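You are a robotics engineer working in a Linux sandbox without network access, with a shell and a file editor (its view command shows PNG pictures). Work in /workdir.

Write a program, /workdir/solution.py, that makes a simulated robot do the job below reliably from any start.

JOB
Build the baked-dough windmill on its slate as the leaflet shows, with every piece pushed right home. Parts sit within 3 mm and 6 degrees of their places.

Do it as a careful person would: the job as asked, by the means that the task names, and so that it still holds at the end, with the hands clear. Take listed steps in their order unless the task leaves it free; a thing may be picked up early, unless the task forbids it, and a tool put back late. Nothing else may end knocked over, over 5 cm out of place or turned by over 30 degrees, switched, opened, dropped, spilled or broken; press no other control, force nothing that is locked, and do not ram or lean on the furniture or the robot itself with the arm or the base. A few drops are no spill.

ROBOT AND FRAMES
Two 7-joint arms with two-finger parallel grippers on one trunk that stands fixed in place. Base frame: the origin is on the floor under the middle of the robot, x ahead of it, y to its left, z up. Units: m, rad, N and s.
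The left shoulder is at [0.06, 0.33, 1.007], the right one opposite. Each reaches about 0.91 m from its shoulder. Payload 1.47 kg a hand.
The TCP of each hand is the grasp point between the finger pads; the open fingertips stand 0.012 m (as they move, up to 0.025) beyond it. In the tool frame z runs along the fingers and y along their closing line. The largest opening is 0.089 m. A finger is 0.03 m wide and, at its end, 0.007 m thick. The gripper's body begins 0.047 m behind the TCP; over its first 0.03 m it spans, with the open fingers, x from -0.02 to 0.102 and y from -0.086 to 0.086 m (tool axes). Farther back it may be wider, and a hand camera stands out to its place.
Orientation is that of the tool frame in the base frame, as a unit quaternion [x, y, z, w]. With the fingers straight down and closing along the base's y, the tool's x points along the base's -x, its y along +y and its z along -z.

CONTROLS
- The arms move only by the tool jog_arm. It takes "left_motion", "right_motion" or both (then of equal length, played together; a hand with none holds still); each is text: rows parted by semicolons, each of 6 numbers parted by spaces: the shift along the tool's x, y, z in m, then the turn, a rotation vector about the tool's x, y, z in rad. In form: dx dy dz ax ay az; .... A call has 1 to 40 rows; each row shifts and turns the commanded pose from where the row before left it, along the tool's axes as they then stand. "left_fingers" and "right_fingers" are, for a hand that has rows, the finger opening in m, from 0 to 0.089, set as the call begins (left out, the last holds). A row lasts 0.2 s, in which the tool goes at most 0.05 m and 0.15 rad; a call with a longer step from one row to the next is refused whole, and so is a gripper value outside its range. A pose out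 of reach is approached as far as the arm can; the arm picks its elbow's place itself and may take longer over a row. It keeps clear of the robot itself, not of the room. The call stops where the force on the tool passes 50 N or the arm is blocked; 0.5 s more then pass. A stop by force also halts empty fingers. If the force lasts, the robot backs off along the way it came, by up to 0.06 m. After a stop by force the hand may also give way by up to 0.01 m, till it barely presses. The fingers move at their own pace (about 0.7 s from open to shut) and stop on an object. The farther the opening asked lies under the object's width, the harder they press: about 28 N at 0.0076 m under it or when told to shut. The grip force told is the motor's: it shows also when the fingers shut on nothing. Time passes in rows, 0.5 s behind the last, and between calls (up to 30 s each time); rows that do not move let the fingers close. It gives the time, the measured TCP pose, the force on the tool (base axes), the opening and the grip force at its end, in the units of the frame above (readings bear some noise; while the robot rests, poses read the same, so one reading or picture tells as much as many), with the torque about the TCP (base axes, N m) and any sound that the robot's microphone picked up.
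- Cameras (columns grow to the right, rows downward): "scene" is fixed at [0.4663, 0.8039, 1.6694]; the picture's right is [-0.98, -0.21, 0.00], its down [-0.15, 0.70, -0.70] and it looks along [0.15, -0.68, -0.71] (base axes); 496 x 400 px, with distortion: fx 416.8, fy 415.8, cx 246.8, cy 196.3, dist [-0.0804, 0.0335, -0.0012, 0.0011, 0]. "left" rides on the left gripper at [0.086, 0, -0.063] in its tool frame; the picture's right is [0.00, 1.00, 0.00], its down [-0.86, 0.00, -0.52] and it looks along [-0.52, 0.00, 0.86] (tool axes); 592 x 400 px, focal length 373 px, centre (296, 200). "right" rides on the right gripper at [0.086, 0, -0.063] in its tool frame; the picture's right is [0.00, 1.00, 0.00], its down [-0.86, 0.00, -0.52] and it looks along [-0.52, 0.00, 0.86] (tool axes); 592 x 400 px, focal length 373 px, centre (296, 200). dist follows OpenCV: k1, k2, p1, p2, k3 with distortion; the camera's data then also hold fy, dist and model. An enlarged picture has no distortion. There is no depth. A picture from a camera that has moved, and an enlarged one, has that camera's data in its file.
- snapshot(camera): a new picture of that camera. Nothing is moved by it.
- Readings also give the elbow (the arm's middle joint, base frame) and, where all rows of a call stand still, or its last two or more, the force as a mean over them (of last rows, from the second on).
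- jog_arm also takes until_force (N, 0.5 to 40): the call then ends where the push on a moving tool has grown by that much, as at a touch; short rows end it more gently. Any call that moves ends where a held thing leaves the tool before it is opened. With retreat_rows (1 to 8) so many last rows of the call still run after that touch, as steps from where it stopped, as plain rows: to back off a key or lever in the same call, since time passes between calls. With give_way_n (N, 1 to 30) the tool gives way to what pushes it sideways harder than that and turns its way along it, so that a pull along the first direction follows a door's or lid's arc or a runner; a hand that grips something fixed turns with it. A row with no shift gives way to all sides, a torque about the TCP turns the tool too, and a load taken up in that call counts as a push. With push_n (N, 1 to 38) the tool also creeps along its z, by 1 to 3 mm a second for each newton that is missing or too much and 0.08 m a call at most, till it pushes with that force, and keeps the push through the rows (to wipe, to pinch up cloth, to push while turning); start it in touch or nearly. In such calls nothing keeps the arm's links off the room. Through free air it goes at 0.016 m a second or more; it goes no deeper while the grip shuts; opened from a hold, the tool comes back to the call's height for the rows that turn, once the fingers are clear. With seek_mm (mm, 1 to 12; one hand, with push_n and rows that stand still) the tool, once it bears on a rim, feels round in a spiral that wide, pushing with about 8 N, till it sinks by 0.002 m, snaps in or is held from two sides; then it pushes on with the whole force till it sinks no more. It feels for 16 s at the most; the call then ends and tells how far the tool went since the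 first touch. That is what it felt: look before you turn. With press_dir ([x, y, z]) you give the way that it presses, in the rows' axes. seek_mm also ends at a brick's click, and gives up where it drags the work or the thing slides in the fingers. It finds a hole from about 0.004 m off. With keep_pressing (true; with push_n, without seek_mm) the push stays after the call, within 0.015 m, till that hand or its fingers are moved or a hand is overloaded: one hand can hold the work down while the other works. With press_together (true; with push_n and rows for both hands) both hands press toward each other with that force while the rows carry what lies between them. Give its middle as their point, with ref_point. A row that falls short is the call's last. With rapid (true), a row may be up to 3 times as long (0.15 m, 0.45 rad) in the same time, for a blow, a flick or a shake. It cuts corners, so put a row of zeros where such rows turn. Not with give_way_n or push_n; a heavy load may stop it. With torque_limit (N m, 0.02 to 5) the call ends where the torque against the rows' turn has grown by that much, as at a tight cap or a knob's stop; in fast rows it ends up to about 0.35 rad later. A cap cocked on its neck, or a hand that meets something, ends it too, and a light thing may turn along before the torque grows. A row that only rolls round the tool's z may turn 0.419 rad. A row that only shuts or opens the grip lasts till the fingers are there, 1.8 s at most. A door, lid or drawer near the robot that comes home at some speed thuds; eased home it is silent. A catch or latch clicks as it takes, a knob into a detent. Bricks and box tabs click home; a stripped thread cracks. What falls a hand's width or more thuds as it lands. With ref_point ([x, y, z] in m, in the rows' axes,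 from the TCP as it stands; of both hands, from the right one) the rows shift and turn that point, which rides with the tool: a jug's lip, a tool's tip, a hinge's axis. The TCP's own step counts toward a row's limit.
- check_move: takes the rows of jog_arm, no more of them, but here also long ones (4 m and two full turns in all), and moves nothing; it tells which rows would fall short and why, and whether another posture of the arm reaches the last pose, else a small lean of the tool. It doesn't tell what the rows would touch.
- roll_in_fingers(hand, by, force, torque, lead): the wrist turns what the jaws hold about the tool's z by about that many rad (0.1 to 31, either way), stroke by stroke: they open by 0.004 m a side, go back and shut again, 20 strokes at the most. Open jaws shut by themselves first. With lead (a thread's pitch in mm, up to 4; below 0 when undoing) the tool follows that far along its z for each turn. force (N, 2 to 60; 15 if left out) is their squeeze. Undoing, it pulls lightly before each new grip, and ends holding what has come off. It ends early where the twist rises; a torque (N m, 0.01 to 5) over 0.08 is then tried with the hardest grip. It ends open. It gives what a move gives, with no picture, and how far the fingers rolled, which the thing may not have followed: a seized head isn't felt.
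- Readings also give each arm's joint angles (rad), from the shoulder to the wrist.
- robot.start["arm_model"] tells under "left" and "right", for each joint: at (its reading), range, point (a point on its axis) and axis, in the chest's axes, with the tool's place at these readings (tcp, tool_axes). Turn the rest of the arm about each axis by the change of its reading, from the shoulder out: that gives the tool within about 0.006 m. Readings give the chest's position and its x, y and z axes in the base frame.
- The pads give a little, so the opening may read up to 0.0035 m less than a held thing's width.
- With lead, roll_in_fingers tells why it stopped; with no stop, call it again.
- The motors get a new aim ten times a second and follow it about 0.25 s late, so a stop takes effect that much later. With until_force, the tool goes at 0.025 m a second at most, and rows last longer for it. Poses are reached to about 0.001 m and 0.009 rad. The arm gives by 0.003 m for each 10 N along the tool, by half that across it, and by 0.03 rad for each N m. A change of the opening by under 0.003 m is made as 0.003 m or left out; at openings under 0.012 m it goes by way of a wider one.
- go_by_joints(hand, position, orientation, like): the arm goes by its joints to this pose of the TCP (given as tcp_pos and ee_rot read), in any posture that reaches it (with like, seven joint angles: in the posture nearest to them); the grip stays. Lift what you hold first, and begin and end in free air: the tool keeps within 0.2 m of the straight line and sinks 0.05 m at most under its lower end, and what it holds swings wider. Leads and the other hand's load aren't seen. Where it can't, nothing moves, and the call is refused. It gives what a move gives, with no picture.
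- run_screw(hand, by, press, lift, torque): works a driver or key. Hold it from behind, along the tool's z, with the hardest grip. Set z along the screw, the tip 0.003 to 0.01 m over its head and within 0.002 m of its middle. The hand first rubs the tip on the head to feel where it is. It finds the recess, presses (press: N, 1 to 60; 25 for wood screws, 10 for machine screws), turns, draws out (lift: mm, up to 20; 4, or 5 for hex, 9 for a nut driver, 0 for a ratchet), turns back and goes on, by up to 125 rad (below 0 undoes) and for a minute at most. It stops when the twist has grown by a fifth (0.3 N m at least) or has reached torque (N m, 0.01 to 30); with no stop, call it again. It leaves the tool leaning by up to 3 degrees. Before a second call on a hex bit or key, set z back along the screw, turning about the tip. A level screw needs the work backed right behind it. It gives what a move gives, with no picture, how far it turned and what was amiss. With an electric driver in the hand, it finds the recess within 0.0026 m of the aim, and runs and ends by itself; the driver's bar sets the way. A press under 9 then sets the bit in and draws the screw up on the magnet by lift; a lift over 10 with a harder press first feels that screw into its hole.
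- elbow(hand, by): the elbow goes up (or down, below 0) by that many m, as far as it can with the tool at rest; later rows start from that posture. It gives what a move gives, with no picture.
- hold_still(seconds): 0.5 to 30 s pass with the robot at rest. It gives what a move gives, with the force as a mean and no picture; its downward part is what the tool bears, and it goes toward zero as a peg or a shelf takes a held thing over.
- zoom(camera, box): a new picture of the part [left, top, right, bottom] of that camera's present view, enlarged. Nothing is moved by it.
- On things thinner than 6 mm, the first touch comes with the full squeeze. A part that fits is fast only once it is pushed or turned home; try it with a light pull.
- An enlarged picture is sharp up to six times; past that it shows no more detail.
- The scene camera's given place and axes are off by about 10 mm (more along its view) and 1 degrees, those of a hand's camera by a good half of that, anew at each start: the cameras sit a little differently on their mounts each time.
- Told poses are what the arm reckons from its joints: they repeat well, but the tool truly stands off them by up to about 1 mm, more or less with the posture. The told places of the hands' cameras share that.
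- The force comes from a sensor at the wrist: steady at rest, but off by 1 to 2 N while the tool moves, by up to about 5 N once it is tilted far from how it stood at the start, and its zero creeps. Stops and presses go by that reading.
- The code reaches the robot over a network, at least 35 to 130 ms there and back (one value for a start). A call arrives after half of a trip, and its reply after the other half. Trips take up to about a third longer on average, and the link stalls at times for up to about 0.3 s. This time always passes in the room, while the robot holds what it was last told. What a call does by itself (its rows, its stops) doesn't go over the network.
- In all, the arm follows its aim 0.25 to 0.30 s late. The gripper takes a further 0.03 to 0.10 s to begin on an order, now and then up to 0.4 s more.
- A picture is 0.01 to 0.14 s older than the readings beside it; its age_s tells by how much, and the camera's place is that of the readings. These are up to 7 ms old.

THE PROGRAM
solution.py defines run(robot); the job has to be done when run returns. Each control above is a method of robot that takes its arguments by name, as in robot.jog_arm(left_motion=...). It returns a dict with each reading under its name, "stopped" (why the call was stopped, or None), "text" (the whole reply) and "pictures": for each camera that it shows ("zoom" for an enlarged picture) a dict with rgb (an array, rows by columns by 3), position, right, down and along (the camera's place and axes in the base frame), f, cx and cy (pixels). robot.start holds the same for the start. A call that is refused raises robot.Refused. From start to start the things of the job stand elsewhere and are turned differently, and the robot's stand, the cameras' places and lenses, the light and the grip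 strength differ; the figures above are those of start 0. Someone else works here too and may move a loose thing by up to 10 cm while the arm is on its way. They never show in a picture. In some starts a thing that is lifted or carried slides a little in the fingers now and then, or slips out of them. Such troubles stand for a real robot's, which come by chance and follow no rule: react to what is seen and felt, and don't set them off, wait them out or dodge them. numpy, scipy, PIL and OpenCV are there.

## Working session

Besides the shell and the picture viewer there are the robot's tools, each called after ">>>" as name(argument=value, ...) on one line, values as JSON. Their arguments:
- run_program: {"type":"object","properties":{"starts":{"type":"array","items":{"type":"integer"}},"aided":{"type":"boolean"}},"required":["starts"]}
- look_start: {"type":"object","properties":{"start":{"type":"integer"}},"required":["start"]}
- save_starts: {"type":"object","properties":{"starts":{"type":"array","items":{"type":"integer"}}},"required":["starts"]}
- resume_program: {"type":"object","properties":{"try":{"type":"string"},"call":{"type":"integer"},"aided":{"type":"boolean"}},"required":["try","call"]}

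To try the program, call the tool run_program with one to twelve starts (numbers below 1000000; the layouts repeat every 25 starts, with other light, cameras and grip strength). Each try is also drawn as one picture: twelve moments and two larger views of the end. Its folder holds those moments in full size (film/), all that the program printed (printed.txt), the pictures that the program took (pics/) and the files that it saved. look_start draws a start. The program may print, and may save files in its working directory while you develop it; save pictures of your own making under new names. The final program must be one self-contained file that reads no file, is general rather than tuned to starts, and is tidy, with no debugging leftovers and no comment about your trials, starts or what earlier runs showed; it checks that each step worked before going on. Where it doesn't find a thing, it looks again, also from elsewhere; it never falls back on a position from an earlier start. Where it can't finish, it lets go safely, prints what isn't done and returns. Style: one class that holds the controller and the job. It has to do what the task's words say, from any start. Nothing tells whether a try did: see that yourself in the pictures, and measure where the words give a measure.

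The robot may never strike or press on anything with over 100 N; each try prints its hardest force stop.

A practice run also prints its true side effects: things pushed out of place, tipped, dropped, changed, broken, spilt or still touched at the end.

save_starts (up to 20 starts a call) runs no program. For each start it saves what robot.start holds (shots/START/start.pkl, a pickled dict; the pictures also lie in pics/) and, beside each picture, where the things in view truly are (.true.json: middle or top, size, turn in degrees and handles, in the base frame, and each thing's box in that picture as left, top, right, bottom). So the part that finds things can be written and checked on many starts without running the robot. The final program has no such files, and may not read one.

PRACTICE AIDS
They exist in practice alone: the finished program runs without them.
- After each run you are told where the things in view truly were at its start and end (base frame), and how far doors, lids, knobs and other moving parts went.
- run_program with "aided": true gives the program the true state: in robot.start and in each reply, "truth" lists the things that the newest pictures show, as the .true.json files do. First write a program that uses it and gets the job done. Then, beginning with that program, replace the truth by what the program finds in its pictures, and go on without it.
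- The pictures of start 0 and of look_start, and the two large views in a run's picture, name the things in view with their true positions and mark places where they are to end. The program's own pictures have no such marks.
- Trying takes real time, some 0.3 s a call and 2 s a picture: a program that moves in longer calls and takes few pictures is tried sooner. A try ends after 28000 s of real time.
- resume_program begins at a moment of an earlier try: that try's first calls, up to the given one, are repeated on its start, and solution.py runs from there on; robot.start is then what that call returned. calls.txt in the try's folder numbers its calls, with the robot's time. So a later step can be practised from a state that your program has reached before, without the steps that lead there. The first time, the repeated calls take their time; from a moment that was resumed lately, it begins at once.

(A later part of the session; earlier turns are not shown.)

```bash
cd /workdir && cat src/a_geom.py src/b_arm.py dev/ctl.py dev/e3.py
```

```text
"""Builds the baked-dough windmill on its slate, in the order of the leaflet."""
from itertools import product
from types import SimpleNamespace

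import cv2
import numpy as np
from scipy.spatial import ConvexHull
from scipy.spatial.transform import Rotation

MM = 0.001
X, Y, Z = np.eye(3)


# ---------------------------------------------------------------- poses

def pose(place=(0, 0, 0), turn=(0, 0, 0)):
    """A 4 x 4 pose from a place and a rotation vector or matrix."""
    out = np.eye(4)
    turn = np.asarray(turn, float)
    out[:3, :3] = turn if turn.ndim == 2 else Rotation.from_rotvec(turn).as_matrix()
    out[:3, 3] = place
    return out


def spin(axis, degrees):
    return pose(turn=np.radians(degrees) * np.asarray(axis, float))


def shifted(frame, by):
    return pose(by) @ frame


def inv(frame):
    return np.linalg.inv(frame)


def apply(frame, points):
    return np.asarray(points) @ frame[:3, :3].T + frame[:3, 3]


def unit(vector):
    return vector / np.maximum(np.linalg.norm(vector, axis=-1, keepdims=True), 1e-12)


def turn_of(matrix):
    return Rotation.from_matrix(matrix[..., :3, :3]).as_rotvec()


def apart(a, b):
    """Distance and angle between two poses."""
    return np.linalg.norm(a[:3, 3] - b[:3, 3]), np.linalg.norm(turn_of(inv(a) @ b))


# ---------------------------------------------------------------- shapes (given in mm)

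def solid(corners, colour=None, smooth=False):
    """A convex body with its face planes and edges."""
    hull = ConvexHull(np.asarray(corners, float) * MM)
    edges = []
    for i, (face, beside) in enumerate(zip(hull.simplices, hull.neighbors)):
        for k, j in enumerate(beside):
            one, other = hull.equations[i, :3], hull.equations[j, :3]
            if j > i and one @ other < 0.9999:
                edges.append((*hull.points[np.delete(face, k)], one, other))
    planes = hull.equations[np.unique(hull.equations.round(5), axis=0, return_index=True)[1]]
    return SimpleNamespace(corners=hull.points[hull.vertices], planes=planes, edges=edges, colour=colour,
                           smooth=smooth, faces=hull.points[hull.simplices], normals=hull.equations[:, :3])


def block(xs, ys, zs, colour=None):
    """A box; a single number is a width about zero."""
    spans = [(-s / 2, s / 2) if np.isscalar(s) else s for s in (xs, ys, zs)]
    return solid(list(product(*spans)), colour)


def ring(radius, z, sides, centre=(0, 0)):
    """A regular polygon that measures radius from its middle to its sides."""
    angles = (np.arange(sides) + 0.5) * 2 * np.pi / sides
    reach = radius / np.cos(np.pi / sides) if sides <= 8 else radius
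    return np.column_stack([centre[0] + reach * np.cos(angles), centre[1] + reach * np.sin(angles), np.full(sides, z)])


def turned(profile, sides=24, colour=None, centre=(0, 0)):
    """A convex body about the z axis, from (radius, z) pairs."""
    return solid(np.vstack([ring(r, z, sides, centre) for r, z in profile]), colour, smooth=sides > 8)


def slab(outline, axis, span, colour=None, smooth=False):
    """A convex outline drawn out along an axis."""
    return solid(np.vstack([np.insert(np.asarray(outline, float), axis, s, axis=1) for s in span]), colour, smooth)


def depth_in(body, points):
    """How far points lie outside a convex body (below zero: inside)."""
    return (points @ body.planes[:, :3].T + body.planes[:, 3]).max(axis=-1)


def inside(solids, holes, points):
    filled = np.any([depth_in(s, points) < 0 for s in solids], axis=0)
    return filled & ~np.any([depth_in(h, points) < 0 for h in holes], axis=0) if holes else filled


def shape(solids, holes=(), lines=(), spacing=2.0):
    """Solids less holes, with points along all edges and over the skin; lines are painted polylines."""
    rows = []
    for body in (*solids, *holes):
        for a, b, one, other in body.edges:
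            count = max(1, round(np.linalg.norm(b - a) / (spacing * MM)))
            sharp = one @ other < (0.75 if body.smooth else 0.9)
            rows += [(*(a + (b - a) * (i + 0.5) / count), *unit(b - a), *one, *other, sharp) for i in range(count)]
    rows = np.array(rows)
    angles = (np.arange(16) + 0.37) * np.pi / 8
    across, beside = rows[:, 6:9], np.cross(rows[:, 3:6], rows[:, 6:9])
    probes = rows[:, None, :3] + 0.2 * MM * (np.cos(angles)[:, None] * across[:, None] + np.sin(angles)[:, None] * beside[:, None])
    filled = inside(solids, holes, probes).sum(axis=1)
    rows = rows[np.where(rows[:, 12] > 0, (filled > 0) & (filled < 16) & (filled != 8), (filled > 0) & (filled <= 9))]
    for line in lines:
        for a, b in zip(np.asarray(line[:-1]) * MM, np.asarray(line[1:]) * MM):
            count = max(1, round(np.linalg.norm(b - a) / (spacing * MM)))
            rows = np.vstack([rows, [(*(a + (b - a) * (i + 0.5) / count), *unit(b - a), *np.zeros(6), 1) for i in range(count)]])
    random = np.random.default_rng(0)
    skin, normals, colours = [], [], []
    for body in solids:
        areas = np.linalg.norm(np.cross(*(body.faces[:, 1:] - body.faces[:, :1]).swapaxes(0, 1)), axis=1) / 2
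        picks = random.choice(len(areas), int(areas.sum() / (2 * spacing * MM) ** 2) + 4, p=areas / areas.sum())
        points = np.einsum('ni,nij->nj', random.dirichlet(np.ones(3), len(picks)), body.faces[picks])
        outward = body.normals[picks]
        bare = ~inside(solids, holes, points + 0.2 * MM * outward) & inside(solids, holes, points - 0.2 * MM * outward)
        skin.append(points[bare])
        normals.append(outward[bare])
        colours += [body.colour] * bare.sum()
    corners = np.vstack([s.corners for s in solids])
    middle = (corners.min(axis=0) + corners.max(axis=0)) / 2
    return SimpleNamespace(solids=list(solids), holes=list(holes), points=rows[:, :3], along=rows[:, 3:6], one=rows[:, 6:9],
                           other=rows[:, 9:12], sharp=rows[:, 12] > 0, skin=np.vstack(skin), normals=np.vstack(normals),
                           colours=np.array(colours), corners=corners, middle=middle,
                           radius=np.linalg.norm(corners - middle, axis=1).max())


def crossing(body, points, rays, margin=0.0):
    """Where rays enter and leave a convex body."""
    slope = rays @ body.planes[:, :3].T
    at = -(points @ body.planes[:, :3].T + body.planes[:, 3] - margin) / np.where(np.abs(slope) < 1e-9, 1e-9, slope)
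    return np.where(slope <= -1e-9, at, -np.inf).max(axis=1), np.where(slope > -1e-9, at, np.inf).min(axis=1)


def hides(form, points, eye, margin=-0.05 * MM):
    """Which points the shape hides from the eye; all in the shape's own frame."""
    hidden = np.zeros(len(points), bool)
    rays = unit(eye - points)
    toward = form.middle - points
    near = np.linalg.norm(np.cross(toward, rays), axis=1) < form.radius + abs(margin)
    points, rays = points[near], rays[near]
    if len(points):
        gaps = [crossing(h, points, rays, 0.1 * MM) for h in form.holes]
        for body in form.solids:
            first, last = crossing(body, points, rays, margin)
            first = np.maximum(first, 0.2 * MM)
            met = last > first
            for begin, end in gaps:
                met &= ~((begin <= first) & (end >= last))
            hidden[near] |= met
    return hidden


# ---------------------------------------------------------------- arm

def arm_model(start, hand):
    told = start['arm_model'][hand]
    chest = pose(start['chest position'], np.array(start['chest axes']).T)
    arm = SimpleNamespace(at=np.array(told['at']), limits=np.array(told['range']), points=apply(chest, told['point']),
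                          axes=unit(np.array(told['axis']) @ chest[:3, :3].T),
                          tool=chest @ pose(told['tcp'], Rotation.from_matrix(np.array(told['tool_axes']).T).as_matrix()))
    tool, points, axes = (part[0] for part in forward(arm, np.zeros((1, 7))))
    arm.at, arm.tool, arm.points, arm.axes = np.zeros(7), tool, points, axes
    arm.shoulder, arm.sense = points[1], np.sign(axes.sum(axis=1))
    return arm


def forward(arm, angles):
    """Tool poses, joint places and joint axes for rows of joint angles."""
    frames = np.tile(np.eye(4), (len(angles), 1, 1))
    points, axes = [], []
    for point, axis, change in zip(arm.points, arm.axes, (angles - arm.at).T):
        points.append(frames[:, :3, :3] @ point + frames[:, :3, 3])
        axes.append(frames[:, :3, :3] @ axis)
        step = np.tile(np.eye(4), (len(angles), 1, 1))
        step[:, :3, :3] = Rotation.from_rotvec(change[:, None] * axis).as_matrix()
        step[:, :3, 3] = point - step[:, :3, :3] @ point
        frames = frames @ step
    return frames @ arm.tool, np.stack(points, axis=1), np.stack(axes, axis=1)


def posture(arm, tools):
    """Elbow-up joint angles for tool poses, and the room (m) that each leaves to full stretch."""
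    upper, fore = arm.points[3] - arm.shoulder, arm.points[5] - arm.points[3]
    hand = arm.tool[:3, 3] - arm.points[5]
    long_upper, long_fore = np.linalg.norm(upper), np.linalg.norm(fore)
    along = tools[:, :3, 2]
    foot = tools[:, :3, 3] - hand[2] * along - arm.shoulder
    inward = -foot
    for _ in range(12):
        wrist = foot - hand[0] * unit(inward - along * (inward * along).sum(axis=1, keepdims=True))
        far = np.linalg.norm(wrist, axis=1)
        swing = np.arctan2(wrist[:, 1], wrist[:, 0])
        span = np.clip(far, 0.1, long_upper + long_fore - 1e-6)
        bend = np.arccos((span ** 2 - long_upper ** 2 - long_fore ** 2) / (2 * long_upper * long_fore))
        lean = np.arccos(wrist[:, 2] / far) - np.arctan2(long_fore * np.sin(bend), long_upper + long_fore * np.cos(bend))
        pitch = lean + bend - np.arctan2(fore[0], fore[2])
        forearm = Rotation.from_euler('ZY', np.column_stack([swing, pitch])).as_matrix()
        inward = -forearm[:, :, 2]
    rest = forearm.swapaxes(1, 2) @ tools[:, :3, :3] @ arm.tool[:3, :3].T
    roll = np.arctan2(rest[:, 1, 2], rest[:, 0, 2])
    flex = np.arccos(np.clip(rest[:, 2, 2], -1, 1))
    twist = np.arctan2(rest[:, 2, 1], -rest[:, 2, 0])
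    lean = lean - np.arctan2(upper[0], upper[2])
    angles = np.column_stack([swing, lean, 0 * lean, pitch - lean, roll, flex, twist]) * arm.sense
    return angles, long_upper + long_fore - far


def miss(tools, goals):
    return np.concatenate([goals[:, :3, 3] - tools[:, :3, 3], turn_of(goals[:, :3, :3] @ tools[:, :3, :3].swapaxes(1, 2))], axis=1)


def follow(arm, angles, goals):
    """One least-motion step of the joints toward the goals, as the arm itself makes it."""
    tools, points, axes = forward(arm, angles)
    rates = np.concatenate([np.cross(axes, tools[:, None, :3, 3] - points), axes], axis=2)
    pull = np.linalg.solve(rates.swapaxes(1, 2) @ rates + 1e-5 * np.eye(6), miss(tools, goals)[..., None])
    return angles + (rates @ pull)[..., 0]


def at_ease(arm, angles, goals):
    """Whether postures meet their goals well within the limits and clear of the arm's own foot."""
    tools, points, _ = forward(arm, angles)
    error = miss(tools, goals)
    wrist = points[:, 5] - arm.shoulder
    return ((np.linalg.norm(error[:, :3], axis=1) < 0.004) & (np.linalg.norm(error[:, 3:], axis=1) < 0.02)
            & np.all((angles > arm.limits[:, 0] + 0.12) & (angles < arm.limits[:, 1] - 0.12), axis=1)
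            & (angles[:, 3] < 2.75) & (angles[:, 5] > 0.15) & (angles[:, 5] < 2.7)
            & (np.linalg.norm(wrist[:, :2], axis=1) > np.where(wrist[:, 2] < 0.1, 0.2, 0.14)))

import pickle
CAM=pose([0.086,0,-0.063],np.array([[0,1,0],[-0.8566,0,-0.516],[-0.516,0,0.8566]]).T)
def outward(p,az,tilt):
    az,tilt=np.radians([az,tilt]); o=np.array([np.cos(az),np.sin(az),0])
    z=-Z*np.cos(tilt)+o*np.sin(tilt); x=o*np.cos(tilt)+Z*np.sin(tilt)
    return pose(p,np.column_stack([x,np.cross(z,x),z]))
def tip(o): return 0.012+np.sqrt(.055**2-(.035465-(.0887-o)/2)**2)-.042039
class Ctl:
    def __init__(s,robot):
        s.r=robot; s.now=robot.start
        s.arms={h:arm_model(robot.start,h) for h in ('left','right')} if 'arm_model' in robot.start else {h:arm_model(ST,h) for h in ('left','right')}
        s.cmd={h:s.tool(h) for h in s.arms}
    def tool(s,h): return pose(s.now[h+'_tcp_pos'],Rotation.from_quat(s.now[h+'_ee_rot']).as_matrix())
    def jog(s,h,path,fingers=None,rest=1,log=None,**kw):
        rows=[]; at=s.cmd[h]
        for T in path:
            d,a=apart(at,T); n=max(1,int(np.ceil(max(d/kw.get('_step',0.045),a/0.14)))); rv=turn_of(inv(at)@T); p0=at.copy()
            for i in range(1,n+1):
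                nx=pose(p0[:3,3]+(T[:3,3]-p0[:3,3])*i/n,p0[:3,:3]@Rotation.from_rotvec(rv*i/n).as_matrix())
                D=inv(at)@nx; rows.append([*D[:3,3],*turn_of(D)]); at=nx
        kw.pop('_step',0)
        rows+=[[0]*6]*rest
        while rows:
            a={h+'_motion':';'.join(' '.join('%.6f'%v for v in r) for r in rows[:40])}; rows=rows[40:]
            if fingers is not None: a[h+'_fingers']=fingers
            s.now=s.r.jog_arm(**a,**kw)
        s.cmd[h]=at
        e=miss(s.tool(h)[None],at[None])[0]
        if s.now['stopped'] or 'push_n' in kw or np.linalg.norm(e[:3])>0.004: s.cmd[h]=s.tool(h)
        extra=[l for l in s.now['text'].split('\n') if not l.startswith(('left_','right_','chest','time_s','left joints','right joints'))]
        if log is not None or extra: print(log,'t',s.now['time_s'],s.now[h+'_tcp_pos'],'err',(e*1000).round(1),'F',s.now[h+'_force'],'o',s.now[h+'_opening'],s.now[h+'_finger_force'],extra)
        return s.now
    def go(s,h,T,**kw):
        arm=s.arms[h]; q0=np.array(s.now[h+'_joint angles']); q1,room=posture(arm,T[None])
        if not at_ease(arm,q1,T[None])[0]: print('NOT AT EASE',h,T[:3,3],q1.round(2),room); return False
        n=max(2,int(np.abs(q1[0]-q0).max()/0.125)); u=np.linspace(0,1,n+1)[1:,None]
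        path=forward(arm,q0+u*(q1[0]-q0))[0]
        lo=np.minimum(s.tool(h)[2,3],T[2,3]); path[:,2,3]=np.maximum(path[:,2,3],lo)
        s.jog(h,list(path[:-1])+[T],**kw); return True
    def reset(s,h,T):
        q=posture(s.arms[h],T[None])[0][0]
        s.now=s.r.go_by_joints(hand=h,position=T[:3,3].tolist(),orientation=Rotation.from_matrix(T[:3,:3]).as_quat().tolist(),like=q.tolist()); s.cmd[h]=T
    def settle(s,h,T,log=None):
        for i in range(3):
            e=miss(s.tool(h)[None],T[None])[0]
            if np.linalg.norm(e[:3])<0.0002 and np.linalg.norm(e[3:])<0.003: break
            s.jog(h,[T@inv(s.tool(h))@s.cmd[h]],rest=2,log=log)
    def pic(s,h,name,pt=None,size=None):
        if pt is None: p=s.r.snapshot(camera=h)['pictures'][h]
        else:
            c=apply(inv(s.tool(h)@CAM),pt); u=296+373.3*c[0]/c[2]; v=200+373.3*c[1]/c[2]
            hh=max(34,min(200,373.3*size/c[2]/2)); w=hh*1.48; u=np.clip(u,w,592-w); v=np.clip(v,hh,400-hh)
            p=s.r.zoom(camera=h,box=[int(u-w),int(v-hh),int(u+w),int(v+hh)])['pictures']['zoom']
        p['now']={k:v for k,v in s.now.items() if k not in('pictures','arm_model')}; p['hand']=h
        pickle.dump(p,open(name+'.pkl','wb')); return p
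    def truth(s,*names):
        for t in s.r.snapshot(camera='scene').get('truth',[]):
            if t['name'] in names: print('   truth',t['name'],t['centre'],t['yaw'],t['tilt'])
def camat(target,az,lean,dist,roll=0):
    T=outward([0,0,0],az,31.07+lean)@CAM@spin(Z,roll); T[:3,3]=np.array(target)-T[:3,2]*dist
    return T@inv(CAM)
def viewpose(c,h,target,d,dist):
    d=unit(np.array(d,float)); best=None; q0=np.array(c.now[h+'_joint angles'])
    for roll in range(0,360,15):
        x=unit(np.cross(d,Z)); T=pose(np.array(target)-d*dist,np.column_stack([x,np.cross(d,x),d]))@spin(Z,roll)@inv(CAM)
        q,room=posture(c.arms[h],T[None])
        if at_ease(c.arms[h],q,T[None])[0] and room[0]>0.02 and (T[2,3]-0.25*T[2,2])>0.97:
            k=np.abs(q[0]-q0).sum()
            if best is None or k<best[0]: best=(k,T)
    return best[1]
def gpose(xy,low,w,az): return outward([xy[0],xy[1],low+tip(w)],az,0)
def pick(c,h,G,w,lift=0.1):
    c.go(h,shifted(G,[0,0,0.1]),fingers=min(0.089,w+0.014),rest=0); c.jog(h,[shifted(G,[0,0,0.02])],rest=0); c.jog(h,[G],_step=0.01)
    c.jog(h,[],fingers=0.0,log='grip'); c.jog(h,[shifted(G,[0,0,0.015])],_step=0.008,rest=0); c.jog(h,[shifted(G,[0,0,lift])],rest=0)
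def put(c,h,P,w,name,high=0.08):
    c.go(h,shifted(P,[0,0,high]),rest=0); c.jog(h,[shifted(P,[0,0,0.018])],rest=2)
    c.jog(h,[shifted(P,[0,0,-0.012])],log='insert '+name+str(P[:3,3].round(4)),_step=0.003,until_force=8); c.truth(name)
    c.jog(h,[],fingers=min(0.089,w+0.012)); c.jog(h,[shifted(P,[0,0,high])],rest=0); c.truth(name,'windmill base')
def run(robot):
    c=Ctl(robot); L=robot.start['left_tcp_pos']
    mode='L' if abs(L[0]-0.4103)+abs(L[1]-0.2155)<0.001 else 'R' if abs(L[0]-0.434)+abs(L[1]-0.3101)<0.001 else 'A'
    park={'left':outward([0.36,0.50,1.08],25,20),'right':outward([0.36,-0.50,1.08],-25,20)}
    c.reset('left',park['left']); c.reset('right',park['right']); B=np.array([0.61,0.02,0.774])
    S=np.array([0.47,0.0,1.04])
    if mode!='A':
        h,v,sg=('left','right',1) if mode=='L' else ('right','left',-1)
        az=np.degrees(np.arctan2(B[1]+0.33*sg,B[0]-0.06))
        for i,roll in enumerate((-75,0,75)): c.go(v,camat(B,az,0,0.31,roll)); c.pic(v,f'cal_{v}{i}')
        c.go(v,camat(B,az,-20,0.25,0)); c.pic(v,f'cal_{v}3')
        c.go(v,park[v])
        if mode=='L': items=[('door',(0.422,0.365),0.806,0.008,-90,0.09),('two',(0.474,0.365),0.806,0.008,-90,0.09),('one',(0.526,0.365),0.806,0.008,-90,0.09),('fence',(0.474,0.255),0.790,0.008,-90,0.07),('sack',(0.479,0.139),0.765,0.03,0,0.07),('step',(0.39,0.434),0.767,0.036,97,0.05),('sheaf',(0.578,0.228),0.81,0.04,-90,0.1),('finial',(0.578,0.284),0.778,0.018,-90,0.06)]
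        else: items=[('deck',(0.55,-0.2),0.771,0.035,0,0.1),('large',(0.542,-0.336),0.785,0.032,-1,0.07),('medium',(0.425,-0.345),0.785,0.027,-30,0.07),('small',(0.425,-0.252),0.785,0.022,0,0.07),('roof',(0.441,-0.129),0.76,0.056,93,0.1),('axle',(0.41,-0.023),0.755,0.017,10,0.08),('lsail',(0.675,-0.265),0.754,0.03,90,0.15)]
        V=viewpose(c,v,S,[0,sg,0],0.27); c.go(v,V)
        for n,xy,low,w,az,sz in items:
            G=gpose(xy,low,w,az); pick(c,h,G,w)
            for i,(a,t) in enumerate(((-90*sg,0),(0,0),(-90*sg,55))):
                T=outward([0,0,0],a,t); T[:3,3]=S-T[:3,2]*0.03
                if c.go(h,T): c.pic(v,f'{n}_{i}',S+T[:3,2]*0.008,sz)
                if i==0: c.pic(h,f'{n}_own')
            c.go(h,shifted(G,[0,0,0.1]),rest=0); c.jog(h,[shifted(G,[0,0,0.018])],rest=2); c.jog(h,[shifted(G,[0,0,-0.002])],_step=0.004,until_force=4)
            c.jog(h,[],fingers=min(0.089,w+0.012)); c.jog(h,[shifted(G,[0,0,0.1])],rest=0)
        return
    W=lambda X_,Y_:(0.61+Y_/1000,0.02-X_/1000)
    for n,xy,low,w,az,to,dz,az2 in [('two-window wall',(0.474,0.365),0.802,0.008,-90,W(0,61),0.008,-90),('door wall',(0.422,0.365),0.802,0.008,-90,W(0,-11),0.008,-90),
        ('one-window wall',(0.526,0.365),0.802,0.008,-90,W(36,25),0.008,0),('one-window wall',(0.578,0.365),0.802,0.008,-90,W(-36,25),0.008,0),
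        ('little flour sack',(0.479,0.139),0.765,0.03,-90,W(90,58),0.012,-90),('wheat sheaf',(0.578,0.228),0.81,0.04,-90,W(-90,30),0.008,-90),('picket fence',(0.474,0.255),0.785,0.008,-90,W(-72,-70),0.008,-90)]:
        pick(c,'left',gpose(xy,low,w,az),w); put(c,'left',gpose(to,low+dz,w,az2),w,n)
    c.go('left',park['left'])
    for n,xy,low,w,az,dz,az2 in [('gallery deck',(0.55,-0.2),0.771,0.035,0,0.065,0),('large tower storey',(0.542,-0.336),0.768,0.068,-1,0.083,0),('medium tower storey',(0.425,-0.345),0.768,0.06,-30,0.115,0),('small tower storey',(0.425,-0.252),0.768,0.052,0,0.147,0),('dark windmill roof',(0.441,-0.129),0.76,0.056,93,0.179,0)]:
        pick(c,'right',gpose(xy,low,w,az),w,lift=dz+0.05); put(c,'right',gpose(W(0,25),low+dz,w,az2),w,n,high=0.05)
    c.go('right',park['right'])
    for i,d in enumerate(([1,0,-0.1],[0.5,-1,-0.3],[0.1,0,-1])):
        try: V=viewpose(c,'left',[0.635,0.02,0.93],d,0.25)
        except Exception: continue
        c.go('left',shifted(V,[0,0,0.03])); c.jog('left',[V]); c.pic('left',f'tower{i}'); c.pic('left',f'towerz{i}',[0.625,0.02,0.95],0.08)
```

>>> run_program(starts=[1,26,51], aided=true)

```text
start 1: the program ran to its end; ended at 279 s after 157 calls; force stops 0; side effects: wm sack1 broken; wm step broken; picture: runs/012_start1/film.png
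truly, at the start (base frame, m): windmill base middle [0.61, 0.02, 0.763], turned -90.0 degrees; door wall middle [0.422, 0.365, 0.787], turned -90.0 degrees; two-window wall middle [0.474, 0.365, 0.787], turned -90.0 degrees; one-window wall middle [0.526, 0.365, 0.787], turned -90.0 degrees; picket fence middle [0.474, 0.255, 0.778], turned -90.0 degrees; little flour sack middle [0.479, 0.139, 0.773], turned -146.0 degrees; one-window wall middle [0.578, 0.365, 0.787], turned -90.0 degrees; picket fence middle [0.526, 0.255, 0.778], turned -90.0 degrees; little flour sack middle [0.455, 0.069, 0.773], turned 118.0 degrees; doorstep middle [0.39, 0.434, 0.763], turned -173.0 degrees; wheat sheaf middle [0.578, 0.228, 0.792], turned -90.0 degrees; gallery deck middle [0.55, -0.2, 0.765], turned -90.0 degrees; large tower storey middle [0.542, -0.336, 0.772], turned 89.0 degrees; medium tower storey middle [0.425, -0.345, 0.772], turned -120.0 degrees; small tower storey middle [0.425, -0.252, 0.772], turned -90.0 degrees; dark windmill roof middle [0.443, -0.155, 0.776], turned -177.0 degrees
truly, at the end (base frame, m): windmill base middle [0.61, 0.02, 0.763], turned -90.0 degrees; door wall middle [0.423, 0.365, 0.787], turned -90.0 degrees; two-window wall middle [0.474, 0.365, 0.787], turned -91.0 degrees; one-window wall middle [0.526, 0.365, 0.787], turned -90.0 degrees; picket fence middle [0.474, 0.255, 0.778], turned -90.0 degrees; little flour sack middle [0.48, 0.137, 0.773], turned -146.0 degrees; one-window wall middle [0.578, 0.365, 0.787], turned -90.0 degrees; picket fence middle [0.526, 0.255, 0.778], turned -90.0 degrees; little flour sack middle [0.455, 0.069, 0.773], turned 118.0 degrees; doorstep middle [0.39, 0.434, 0.763], turned -173.0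 degrees; wheat sheaf middle [0.579, 0.228, 0.792], turned -90.0 degrees; gallery deck middle [0.55, -0.2, 0.765], turned -90.0 degrees; large tower storey middle [0.542, -0.336, 0.772], turned 89.0 degrees; medium tower storey middle [0.425, -0.345, 0.772], turned -120.0 degrees; small tower storey middle [0.425, -0.252, 0.772], turned -90.0 degrees; dark windmill roof middle [0.443, -0.155, 0.776], turned -177.0 degrees
grip t 40.0 [0.4224, 0.3651, 0.8312] err [-0.4 -0.1 -0.5 -0.   0.  -2.8] F [-0.3, 1.0, 2.2] o 0.0068 26.4 []
None t 61.1 [0.4227, 0.3648, 0.8311] err [-0.7  0.2 -2.4  2.8  2.8  0. ] F [-0.1, 0.3, 0.5] o 0.0068 26.9 ["stopped in row 7 (left hand): the force on the tool changed by as much as was asked; the commanded pose now lies on the row's line, as far along as the tool got"]
grip t 68.0 [0.4736, 0.365, 0.8306] err [ 0.4  0.   0.1 -2.8 -2.8 -1.4] F [-0.1, 0.1, 0.2] o 0.0065 26.1 []
None t 88.8 [0.4743, 0.3653, 0.8307] err [-0.3 -0.3 -2.   2.8  0.   2.8] F [-0.3, 0.0, 0.6] o 0.0065 26.4 ["stopped in row 7 (left hand): the force on the tool changed by as much as was asked; the commanded pose now lies on the row's line, as far along as the tool got"]
grip t 96.3 [0.5258, 0.3648, 0.8302] err [0.2 0.2 0.5 2.8 0.  2.8] F [-0.2, 0.0, 0.5] o 0.0068 26.4 []
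grip t 124.3 [0.4735, 0.2546, 0.8143] err [0.5 0.4 0.4 1.4 1.4 2.8] F [-0.4, 0.0, 0.4] o 0.0065 27.2 []
None t 143.7 [0.4743, 0.2546, 0.8142] err [-0.3  0.4 -1.5  2.8 -0.   0. ] F [-0.5, 0.0, 0.7] o 0.0065 26.8 ["stopped in row 7 (left hand): the force on the tool changed by as much as was asked; the commanded pose now lies on the row's line, as far along as the tool got"]
grip t 153.6 [0.479, 0.1388, 0.7897] err [ 0.   0.2 -0.1  0.   0.  -6. ] F [-0.5, 0.1, 0.8] o 0.0257 26.4 []
None t 176.4 [0.4799, 0.1381, 0.7896] err [-0.9  0.9 -2.  -0.   4.  -0. ] F [-0.4, -0.1, 0.3] o 0.0257 26.9 ["stopped in row 7 (left hand): the force on the tool changed by as much as was asked; the commanded pose now lies on the row's line, as far along as the tool got"]
grip t 186.3 [0.3902, 0.4344, 0.7919] err [-0.2 -0.4 -0.7 -2.8 -0.2  6.2] F [-0.9, 0.0, 2.1] o 0.0295 27.0 []
None t 214.0 [0.3898, 0.434, 0.792] err [ 0.2  0.  -2.8 -4.1 -1.7 -2.3] F [-0.6, -0.2, 0.6] o 0.0288 26.5 ["stopped in row 7 (left hand): the force on the tool changed by as much as was asked; the commanded pose now lies on the row's line, as far along as the tool got"]
grip t 229.8 [0.5777, 0.2278, 0.8344] err [ 0.3  0.2 -0.6  5.7 -5.7  0. ] F [-1.0, -0.2, 1.3] o 0.0347 27.0 []
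None t 249.2 [0.5783, 0.2279, 0.8346] err [-0.3  0.1 -2.8  5.7  0.   2.8] F [-0.6, -0.3, 0.3] o 0.0344 27.0 ["stopped in row 7 (left hand): the force on the tool changed by as much as was asked; the commanded pose now lies on the row's line, as far along as the tool got"]
grip t 256.1 [0.578, 0.2841, 0.8027] err [ 0.  -0.1  0.3  0.   0.   2.8] F [-0.4, 0.0, 0.4] o 0.0133 26.5 []

start 26: the program ran to its end; ended at 262 s after 138 calls; force stops 0; side effects: wm medium broken; wm roof broken; wm light broken; picture: runs/012_start26/film.png
truly, at the start (base frame, m): windmill base middle [0.61, 0.02, 0.763], turned -90.0 degrees; door wall middle [0.422, 0.365, 0.787], turned -90.0 degrees; two-window wall middle [0.474, 0.365, 0.787], turned -90.0 degrees; one-window wall middle [0.526, 0.365, 0.787], turned -90.0 degrees; picket fence middle [0.474, 0.255, 0.778], turned -90.0 degrees; little flour sack middle [0.479, 0.139, 0.773], turned -146.0 degrees; one-window wall middle [0.578, 0.365, 0.787], turned -90.0 degrees; picket fence middle [0.526, 0.255, 0.778], turned -90.0 degrees; little flour sack middle [0.455, 0.069, 0.773], turned 118.0 degrees; doorstep middle [0.389, 0.434, 0.763], turned -173.0 degrees; wheat sheaf middle [0.578, 0.228, 0.792], turned -90.0 degrees; gallery deck middle [0.55, -0.2, 0.765], turned -90.0 degrees; large tower storey middle [0.542, -0.336, 0.772], turned 89.0 degrees; medium tower storey middle [0.425, -0.345, 0.772], turned -120.0 degrees; small tower storey middle [0.425, -0.252, 0.772], turned -90.0 degrees; dark windmill roof middle [0.444, -0.155, 0.776], turned -177.0 degrees
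truly, at the end (base frame, m): windmill base middle [0.61, 0.02, 0.763], turned -90.0 degrees; door wall middle [0.422, 0.365, 0.787], turned -90.0 degrees; two-window wall middle [0.474, 0.365, 0.787], turned -90.0 degrees; one-window wall middle [0.526, 0.365, 0.787], turned -90.0 degrees; picket fence middle [0.474, 0.255, 0.778], turned -90.0 degrees; little flour sack middle [0.479, 0.139, 0.773], turned -146.0 degrees; one-window wall middle [0.578, 0.365, 0.787], turned -90.0 degrees; picket fence middle [0.526, 0.255, 0.778], turned -90.0 degrees; little flour sack middle [0.455, 0.069, 0.773], turned 118.0 degrees; doorstep middle [0.389, 0.434, 0.763], turned -173.0 degrees; wheat sheaf middle [0.578, 0.228, 0.792], turned -90.0 degrees; gallery deck middle [0.55, -0.199, 0.765], turned -90.0 degrees; large tower storey middle [0.542, -0.335, 0.772], turned 89.0 degrees; medium tower storey middle [0.424, -0.345, 0.772], turned -120.0 degrees; small tower storey middle [0.425, -0.252, 0.772], turned -90.0 degrees; dark windmill roof middle [0.442, -0.156, 0.776], turned -177.0 degrees
grip t 41.6 [0.5501, -0.1996, 0.7951] err [-0.1 -0.4  0.2 -0.  -2.  -2. ] F [-0.1, -0.2, 0.6] o 0.0332 22.9 []
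grip t 74.9 [0.542, -0.336, 0.81] err [ 0.   0.  -0.5  2.  -2.   2.5] F [-0.7, -0.4, 0.6] o 0.0272 25.0 []
None t 98.5 [0.5422, -0.3354, 0.8099] err [-0.2 -0.6 -2.4  2.  -0.   0.5] F [-1.1, -0.3, 0.8] o 0.0268 25.1 ["stopped in row 7 (right hand): the force on the tool changed by as much as was asked; the commanded pose now lies on the row's line, as far along as the tool got"]
grip t 107.9 [0.4253, -0.3451, 0.8113] err [-0.3  0.1 -1.5 -0.   0.  -1.6] F [-1.4, -0.4, 2.9] o 0.0204 24.8 []
None t 130.6 [0.4251, -0.3444, 0.8143] err [-0.1 -0.6 -6.5  2.5  1.4 -3.6] F [-0.7, -0.1, 1.0] o 0.02 24.6 ["stopped in row 6 (right hand): the force on the tool changed by as much as was asked; the commanded pose now lies on the row's line, as far along as the tool got"]
grip t 137.9 [0.4245, -0.2517, 0.8098] err [ 0.5 -0.3  0.1  0.   0.   4. ] F [-0.6, -0.3, 0.9] o 0.02 25.0 []
None t 161.3 [0.4249, -0.2518, 0.8099] err [ 0.1 -0.2 -2.  -2.   0.   0. ] F [-0.1, -0.1, 1.0] o 0.0196 25.0 ["stopped in row 7 (right hand): the force on the tool changed by as much as was asked; the commanded pose now lies on the row's line, as far along as the tool got"]
grip t 172.0 [0.4408, -0.1288, 0.7822] err [ 0.2 -0.2 -0.7 -1.5  1.4  0. ] F [0.2, 0.4, 3.4] o 0.0484 21.3 []
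None t 192.3 [0.4414, -0.1297, 0.7821] err [-0.4  0.7 -2.6  1.3  4.3  0. ] F [0.0, 0.2, 0.5] o 0.048 20.7 ["stopped in row 7 (right hand): the force on the tool changed by as much as was asked; the commanded pose now lies on the row's line, as far along as the tool got"]
grip t 201.2 [0.4089, -0.023, 0.7794] err [ 1.1  0.   0.6  2.2 -1.8 -3.7] F [-0.7, -0.1, 0.6] o 0.0159 24.7 []
None t 224.8 [0.4089, -0.0234, 0.7795] err [ 1.1  0.4 -1.5 -2.2  1.8 -1.7] F [-0.7, 0.1, 0.7] o 0.0159 24.8 ["stopped in row 7 (right hand): the force on the tool changed by as much as was asked; the commanded pose now lies on the row's line, as far along as the tool got"]
grip t 235.4 [0.6751, -0.2655, 0.7787] err [-0.1  0.5 -0.1  1.4  1.4  2.8] F [-0.4, -0.3, 1.0] o 0.0281 24.9 []

start 51: the program ran to its end; ended at 272 s after 171 calls; force stops 0; side effects: wm sack1 broken; wm deck broken; wm medium broken; wm roof broken; picture: runs/012_start51/film.png
truly, at the start (base frame, m): windmill base middle [0.61, 0.02, 0.763], turned -90.0 degrees; door wall middle [0.422, 0.365, 0.787], turned -90.0 degrees; two-window wall middle [0.474, 0.365, 0.787], turned -90.0 degrees; one-window wall middle [0.526, 0.365, 0.787], turned -90.0 degrees; picket fence middle [0.474, 0.255, 0.778], turned -90.0 degrees; little flour sack middle [0.479, 0.139, 0.773], turned -146.0 degrees; one-window wall middle [0.578, 0.365, 0.787], turned -90.0 degrees; picket fence middle [0.526, 0.255, 0.778], turned -90.0 degrees; little flour sack middle [0.455, 0.069, 0.773], turned 118.0 degrees; doorstep middle [0.39, 0.434, 0.763], turned -173.0 degrees; wheat sheaf middle [0.578, 0.228, 0.792], turned -90.0 degrees; gallery deck middle [0.55, -0.2, 0.765], turned -90.0 degrees; large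 tower storey middle [0.542, -0.336, 0.772], turned 89.0 degrees; medium tower storey middle [0.425, -0.345, 0.772], turned -120.0 degrees; small tower storey middle [0.425, -0.252, 0.772], turned -90.0 degrees; dark windmill roof middle [0.443, -0.155, 0.776], turned -177.0 degrees
truly, at the end (base frame, m): windmill base middle [0.612, 0.02, 0.763], turned -90.0 degrees; door wall middle [0.635, -0.054, 0.782], turned -139.0 degrees; two-window wall middle [0.733, 0.026, 0.756], turned -89.0 degrees; one-window wall middle [0.682, -0.068, 0.777], turned 63.0 degrees; picket fence middle [0.541, 0.092, 0.786], turned -90.0 degrees; little flour sack middle [0.714, -0.232, 0.765], turned -162.0 degrees; picket fence middle [0.525, 0.255, 0.778], turned -90.0 degrees; little flour sack middle [0.455, 0.069, 0.773], turned 118.0 degrees; doorstep middle [0.39, 0.434, 0.763], turned -173.0 degrees; wheat sheaf middle [0.641, 0.117, 0.802], turned -83.0 degrees; gallery deck middle [0.627, 0.02, 0.794], turned -89.0 degrees; large tower storey middle [0.642, -0.049, 0.815], turned 111.0 degrees; medium tower storey middle [0.641, 0.083, 0.821], turned 91.0 degrees; small tower storey middle [0.761, 0.036, 0.773], turned -18.0 degrees; dark windmill roof middle [0.612, 0.019, 0.832], turned 89.0 degrees; finial middle [0.577, 0.284, 0.774], turned -90.0 degrees
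.612, 0.02, 0.763] -90.0 0
   truth picket fence [0.541, 0.092, 0.786] -90.0 0
   truth picket fence [0.525, 0.255, 0.778] -90.0 0
grip t 144.8 [0.5501, -0.2007, 0.7951] err [-0.1  0.7  0.2 -0.  -4.   2. ] F [-0.4, 0.4, 0.3] o 0.0324 27.6 []
insert gallery deck[0.635  0.02   0.8603] t 153.2 [0.6357, 0.0193, 0.8476] err [-0.7  0.7  0.7 -2.   2.   4. ] F [0.3, 0.2, -2.3] o 0.0308 28.3 []
   truth gallery deck [0.636, 0.019, 0.818] -91.0 0
   truth windmill base [0.612, 0.02, 0.763] -90.0 0
   truth gallery deck [0.626, 0.02, 0.794] -89.0 0
grip t 164.5 [0.5426, -0.3367, 0.789] err [-0.6  0.7 -2.1  4.   2.  -1.5] F [-0.9, 0.2, 4.0] o 0.0605 24.7 []
insert large tower storey[0.635  0.02   0.8699] t 175.0 [0.6363, 0.0187, 0.8575] err [-1.3  1.3  0.4  2.  -0.   2. ] F [0.1, 0.4, -1.7] o 0.0601 24.4 []
   truth large tower storey [0.636, 0.018, 0.841] 89.0 0
   truth windmill base [0.612, 0.02, 0.763] -90.0 0
   truth large tower storey [0.642, 0.007, 0.825] 91.0 14
grip t 186.9 [0.4254, -0.3457, 0.7904] err [-0.4  0.7 -1.7  0.5  1.9  4.7] F [-1.2, 0.5, 4.9] o 0.0491 24.0 []
insert medium tower storey[0.635  0.02   0.9037] t 196.8 [0.636, 0.0193, 0.8913] err [-1.   0.7  0.4  2.  -2.   6. ] F [0.4, 0.7, -1.6] o 0.0491 23.3 []
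   truth medium tower storey [0.635, 0.018, 0.874] -91.0 0
   truth windmill base [0.612, 0.02, 0.763] -90.0 0
   truth medium tower storey [0.64, 0.082, 0.822] 84.0 128
grip t 206.5 [0.4254, -0.2525, 0.791] err [-0.4  0.5 -0.8  4.  -2.   2. ] F [-0.6, 0.4, 1.9] o 0.046 25.4 []
insert small tower storey[0.635  0.02   0.9372] t 216.6 [0.6357, 0.0193, 0.9249] err [-0.7  0.7  0.3  0.  -4.   4. ] F [0.3, 0.6, -1.3] o 0.046 25.0 []
   truth small tower storey [0.635, 0.019, 0.906] -91.0 0
   truth windmill base [0.612, 0.02, 0.763] -90.0 0
   truth small tower storey [0.761, 0.036, 0.773] -18.0 149
grip t 228.0 [0.4425, -0.1292, 0.7828] err [-1.5  0.2 -1.3  0.  -0.   4.3] F [-0.6, 0.4, 2.4] o 0.046 23.6 []
insert dark windmill roof[0.635  0.02   0.9605] t 238.5 [0.6369, 0.0197, 0.9494] err [-1.9  0.3 -0.9  2.   2.   2. ] F [0.3, 0.8, -2.2] o 0.046 23.5 []
   truth dark windmill roof [0.612, 0.019, 0.942] 89.0 0
None t 239.6 [0.6368, 0.0197, 0.9494] err [-1.8  0.3 -0.9  2.   2.   2. ] F [0.4, 0.8, -0.8] o 0.0676 0.1 ['heard: thud']
   truth windmill base [0.612, 0.02, 0.763] -90.0 0
   truth dark windmill roof [0.612, 0.019, 0.832] 89.0 0
NOT AT EASE left [0.4876393  0.0405794  1.01055841] [[ 0.56 -0.21  0.    2.39 -1.75  0.22 -0.63]] [0.29345413]
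```

```bash
cd /workdir && cut -c1-260 runs/012_start51/printed.txt | head -60; ls runs/012_start51 runs/012_start1; grep -n -i "crack\|broke\|heard" runs/012_*/*.txt | cut -c1-300 | head -20
```

```text
grip t 16.3 [0.4739, 0.3651, 0.8268] err [ 0.1 -0.1 -0.1 -1.4  4.2  0. ] F [-0.4, -0.2, 0.2] o 0.0064 27.1 []
insert two-window wall[0.671  0.02   0.8347] t 25.5 [0.6713, 0.0198, 0.8345] err [ -0.3   0.2 -11.8  -0.    5.7   5.7] F [-0.1, -0.1, 0.6] o 0.006 27.4 ["stopped in row 11 (left hand): the force on the tool changed by as much as was asked; the commanded pose n
   truth two-window wall [0.671, 0.02, 0.795] -90.0 0
   truth windmill base [0.61, 0.02, 0.763] -90.0 0
   truth two-window wall [0.671, 0.02, 0.795] -90.0 0
grip t 34.5 [0.4199, 0.3642, 0.8277] err [ 2.1  0.8 -1.  -1.4 -9.9 -2.8] F [-0.1, -0.1, -0.1] o 0.0068 27.2 []
insert door wall[0.599  0.02   0.8347] t 44.4 [0.5995, 0.0189, 0.8353] err [ -0.5   1.1 -12.6  -1.4  -1.4  -5.7] F [-0.3, -0.1, 0.6] o 0.0068 27.6 ["stopped in row 10 (left hand): the force on the tool changed by as much as was asked; the commanded pose now li
   truth door wall [0.599, 0.02, 0.796] -90.0 0
   truth windmill base [0.61, 0.02, 0.763] -90.0 0
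   truth door wall [0.599, 0.02, 0.795] -90.0 0
grip t 52.6 [0.5253, 0.366, 0.8266] err [ 0.7 -1.   0.1  2.8 -5.7  1.4] F [0.0, -0.4, -0.1] o 0.0068 28.2 []
insert one-window wall[ 0.635  -0.016   0.8347] t 62.7 [0.6347, -0.0153, 0.8345] err [  0.3  -0.7 -11.8   4.   -4.    0. ] F [0.1, -0.8, 0.4] o 0.0064 28.0 ["stopped in row 10 (left hand): the force on the tool changed by as much as was asked; the commanded po
   truth one-window wall [0.635, -0.015, 0.796] 0.0 0
   truth one-window wall [0.577, 0.365, 0.787] -90.0 0
   truth windmill base [0.61, 0.02, 0.763] -90.0 0
   truth one-window wall [0.636, -0.015, 0.795] 0.0 0
   truth one-window wall [0.577, 0.365, 0.787] -90.0 0
grip t 72.7 [0.5777, 0.3651, 0.8273] err [ 0.3 -0.1 -0.6 -1.4  1.4 -1.4] F [0.1, -0.3, 0.3] o 0.0064 27.5 []
insert one-window wall[0.635  0.056  0.8347] t 82.6 [0.6351, 0.0559, 0.8352] err [ -0.1   0.1 -12.5  -2.   -2.   -0. ] F [-0.7, -0.4, 0.8] o 0.0064 27.0 ["stopped in row 10 (left hand): the force on the tool changed by as much as was asked; the commanded pose 
   truth one-window wall [0.636, -0.015, 0.795] 0.0 0
   truth one-window wall [0.635, 0.056, 0.795] 0.0 0
   truth windmill base [0.61, 0.02, 0.763] -90.0 0
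   truth one-window wall [0.636, -0.015, 0.795] 0.0 0
   truth one-window wall [0.635, 0.056, 0.795] 0.0 0
grip t 91.4 [0.4789, 0.1393, 0.7892] err [ 0.1 -0.3  0.4  2.8  5.7  0. ] F [0.0, 0.1, -0.1] o 0.0256 28.1 []
NOT AT EASE left [ 0.668   -0.07     0.88162] [[ 0.58  1.21 -0.    0.4  -0.    1.53 -0.99]] [-0.01443505]
None t 95.7 [0.6651, -0.0666, 0.8243] err [ 2.9 -3.4 -4.7  1.4  9.9 -1.4] F [1.0, -0.1, 4.5] o 0.0241 28.2 ['left hand out of reach, approached as far as the arm can: row 7 (row 7: the arm is stretched; short by 0.006 m and 0.0 rad)']
insert little flour sack[ 0.668  -0.07    0.8016] t 97.1 [0.6646, -0.0666, 0.8246] err [  3.4  -3.4 -35.   -1.4   7.1  -1.4] F [0.3, -0.4, 2.1] o 0.0241 28.2 ["stopped in row 4 (left hand): the force on the tool changed by as much as was asked; the commanded p
   truth little flour sack [0.665, -0.067, 0.809] -146.0 1
   truth little flour sack [0.455, 0.069, 0.773] 118.0 0
None t 99.4 [0.6622, -0.0649, 0.8324] err [ 5.8 -5.1 49.2 -2.8 -0.   0. ] F [-0.4, -0.2, 0.0] o 0.0416 0.0 ['left hand out of reach, approached as far as the arm can: row 1 (row 1: the arm is stretched; short by 0.02 m and 0.0 rad)']
   truth windmill base [0.612, 0.02, 0.763] -90.0 0
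   truth little flour sack [0.657, -0.062, 0.81] -146.0 8
   truth little flour sack [0.455, 0.069, 0.773] 118.0 0
grip t 108.1 [0.5785, 0.2277, 0.8343] err [-0.5  0.3 -0.5  1.4 -1.4  5.7] F [-0.3, 0.1, 2.5] o 0.0352 25.7 []
insert wheat sheaf[0.64   0.11   0.8418] t 115.6 [0.6412, 0.1095, 0.8423] err [ -1.2   0.5 -12.5   4.2  -4.2   0. ] F [0.0, -0.7, 0.4] o 0.0348 25.1 ["stopped in row 10 (left hand): the force on the tool changed by as much as was asked; the commanded pose now 
   truth wheat sheaf [0.641, 0.11, 0.801] -89.0 1
   truth windmill base [0.612, 0.02, 0.763] -90.0 0
   truth wheat sheaf [0.641, 0.11, 0.8] -90.0 0
grip t 123.4 [0.4735, 0.2558, 0.8099] err [ 0.5 -0.8 -0.2 -2.8  2.8  0. ] F [-0.3, -0.3, -0.1] o 0.0064 28.0 []
insert picket fence[0.54   0.092  0.8177] t 131.2 [0.5404, 0.0926, 0.8178] err [ -0.4  -0.6 -12.1  -2.8   2.8   0. ] F [1.9, -0.3, 0.0] o 0.006 27.4 ["stopped in row 10 (left hand): the force on the tool changed by as much as was asked; the commanded pose now 
   truth picket fence [0.541, 0.092, 0.787] -90.0 0
   truth picket fence [0.525, 0.255, 0.778] -90.0 0
   truth windmill base [0.612, 0.02, 0.763] -90.0 0
   truth picket fence [0.541, 0.092, 0.786] -90.0 0
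   truth picket fence [0.525, 0.255, 0.778] -90.0 0
grip t 144.8 [0.5501, -0.2007, 0.7951] err [-0.1  0.7  0.2 -0.  -4.   2. ] F [-0.4, 0.4, 0.3] o 0.0324 27.6 []
insert gallery deck[0.635  0.02   0.8603] t 153.2 [0.6357, 0.0193, 0.8476] err [-0.7  0.7  0.7 -2.   2.   4. ] F [0.3, 0.2, -2.3] o 0.0308 28.3 []
   truth gallery deck [0.636, 0.019, 0.818] -91.0 0
   truth windmill base [0.612, 0.02, 0.763] -90.0 0
   truth gallery deck [0.626, 0.02, 0.794] -89.0 0
grip t 164.5 [0.5426, -0.3367, 0.789] err [-0.6  0.7 -2.1  4.   2.  -1.5] F [-0.9, 0.2, 4.0] o 0.0605 24.7 []
insert large tower storey[0.635  0.02   0.8699] t 175.0 [0.6363, 0.0187, 0.8575] err [-1.3  1.3  0.4  2.  -0.   2. ] F [0.1, 0.4, -1.7] o 0.0601 24.4 []
   truth large tower storey [0.636, 0.018, 0.841] 89.0 0
   truth windmill base [0.612, 0.02, 0.763] -90.0 0
   truth large tower storey [0.642, 0.007, 0.825] 91.0 14
grip t 186.9 [0.4254, -0.3457, 0.7904] err [-0.4  0.7 -1.7  0.5  1.9  4.7] F [-1.2, 0.5, 4.9] o 0.0491 24.0 []
insert medium tower storey[0.635  0.02   0.9037] t 196.8 [0.636, 0.0193, 0.8913] err [-1.   0.7  0.4  2.  -2.   6. ] F [0.4, 0.7, -1.6] o 0.0491 23.3 []
   truth medium tower storey [0.635, 0.018, 0.874] -91.0 0
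   truth windmill base [0.612, 0.02, 0.763] -90.0 0
runs/012_start1:
cal_right0.pkl
cal_right1.pkl
cal_right2.pkl
cal_right3.pkl
calls.txt
door_0.pkl
door_1.pkl
door_2.pkl
door_own.pkl
fence_0.pkl
fence_1.pkl
fence_2.pkl
fence_own.pkl
film
film.png
finial_0.pkl
finial_1.pkl
finial_2.pkl
finial_own.pkl
one_0.pkl
one_1.pkl
one_2.pkl
one_own.pkl
pics
printed.txt
sack_0.pkl
sack_1.pkl
sack_2.pkl
sack_own.pkl
sheaf_0.pkl
sheaf_1.pkl
sheaf_2.pkl
sheaf_own.pkl
solution.py
step_0.pkl
step_1.pkl
step_2.pkl
step_own.pkl
two_0.pkl
two_1.pkl
two_2.pkl
two_own.pkl

runs/012_start51:
calls.txt
film
film.png
pics
printed.txt
solution.py
tower0.pkl
tower1.pkl
tower2.pkl
towerz0.pkl
towerz1.pkl
towerz2.pkl
runs/012_start51/printed.txt:70:None t 239.6 [0.6368, 0.0197, 0.9494] err [-1.8  0.3 -0.9  2.   2.   2. ] F [0.4, 0.8, -0.8] o 0.0676 0.1 ['heard: thud']
```

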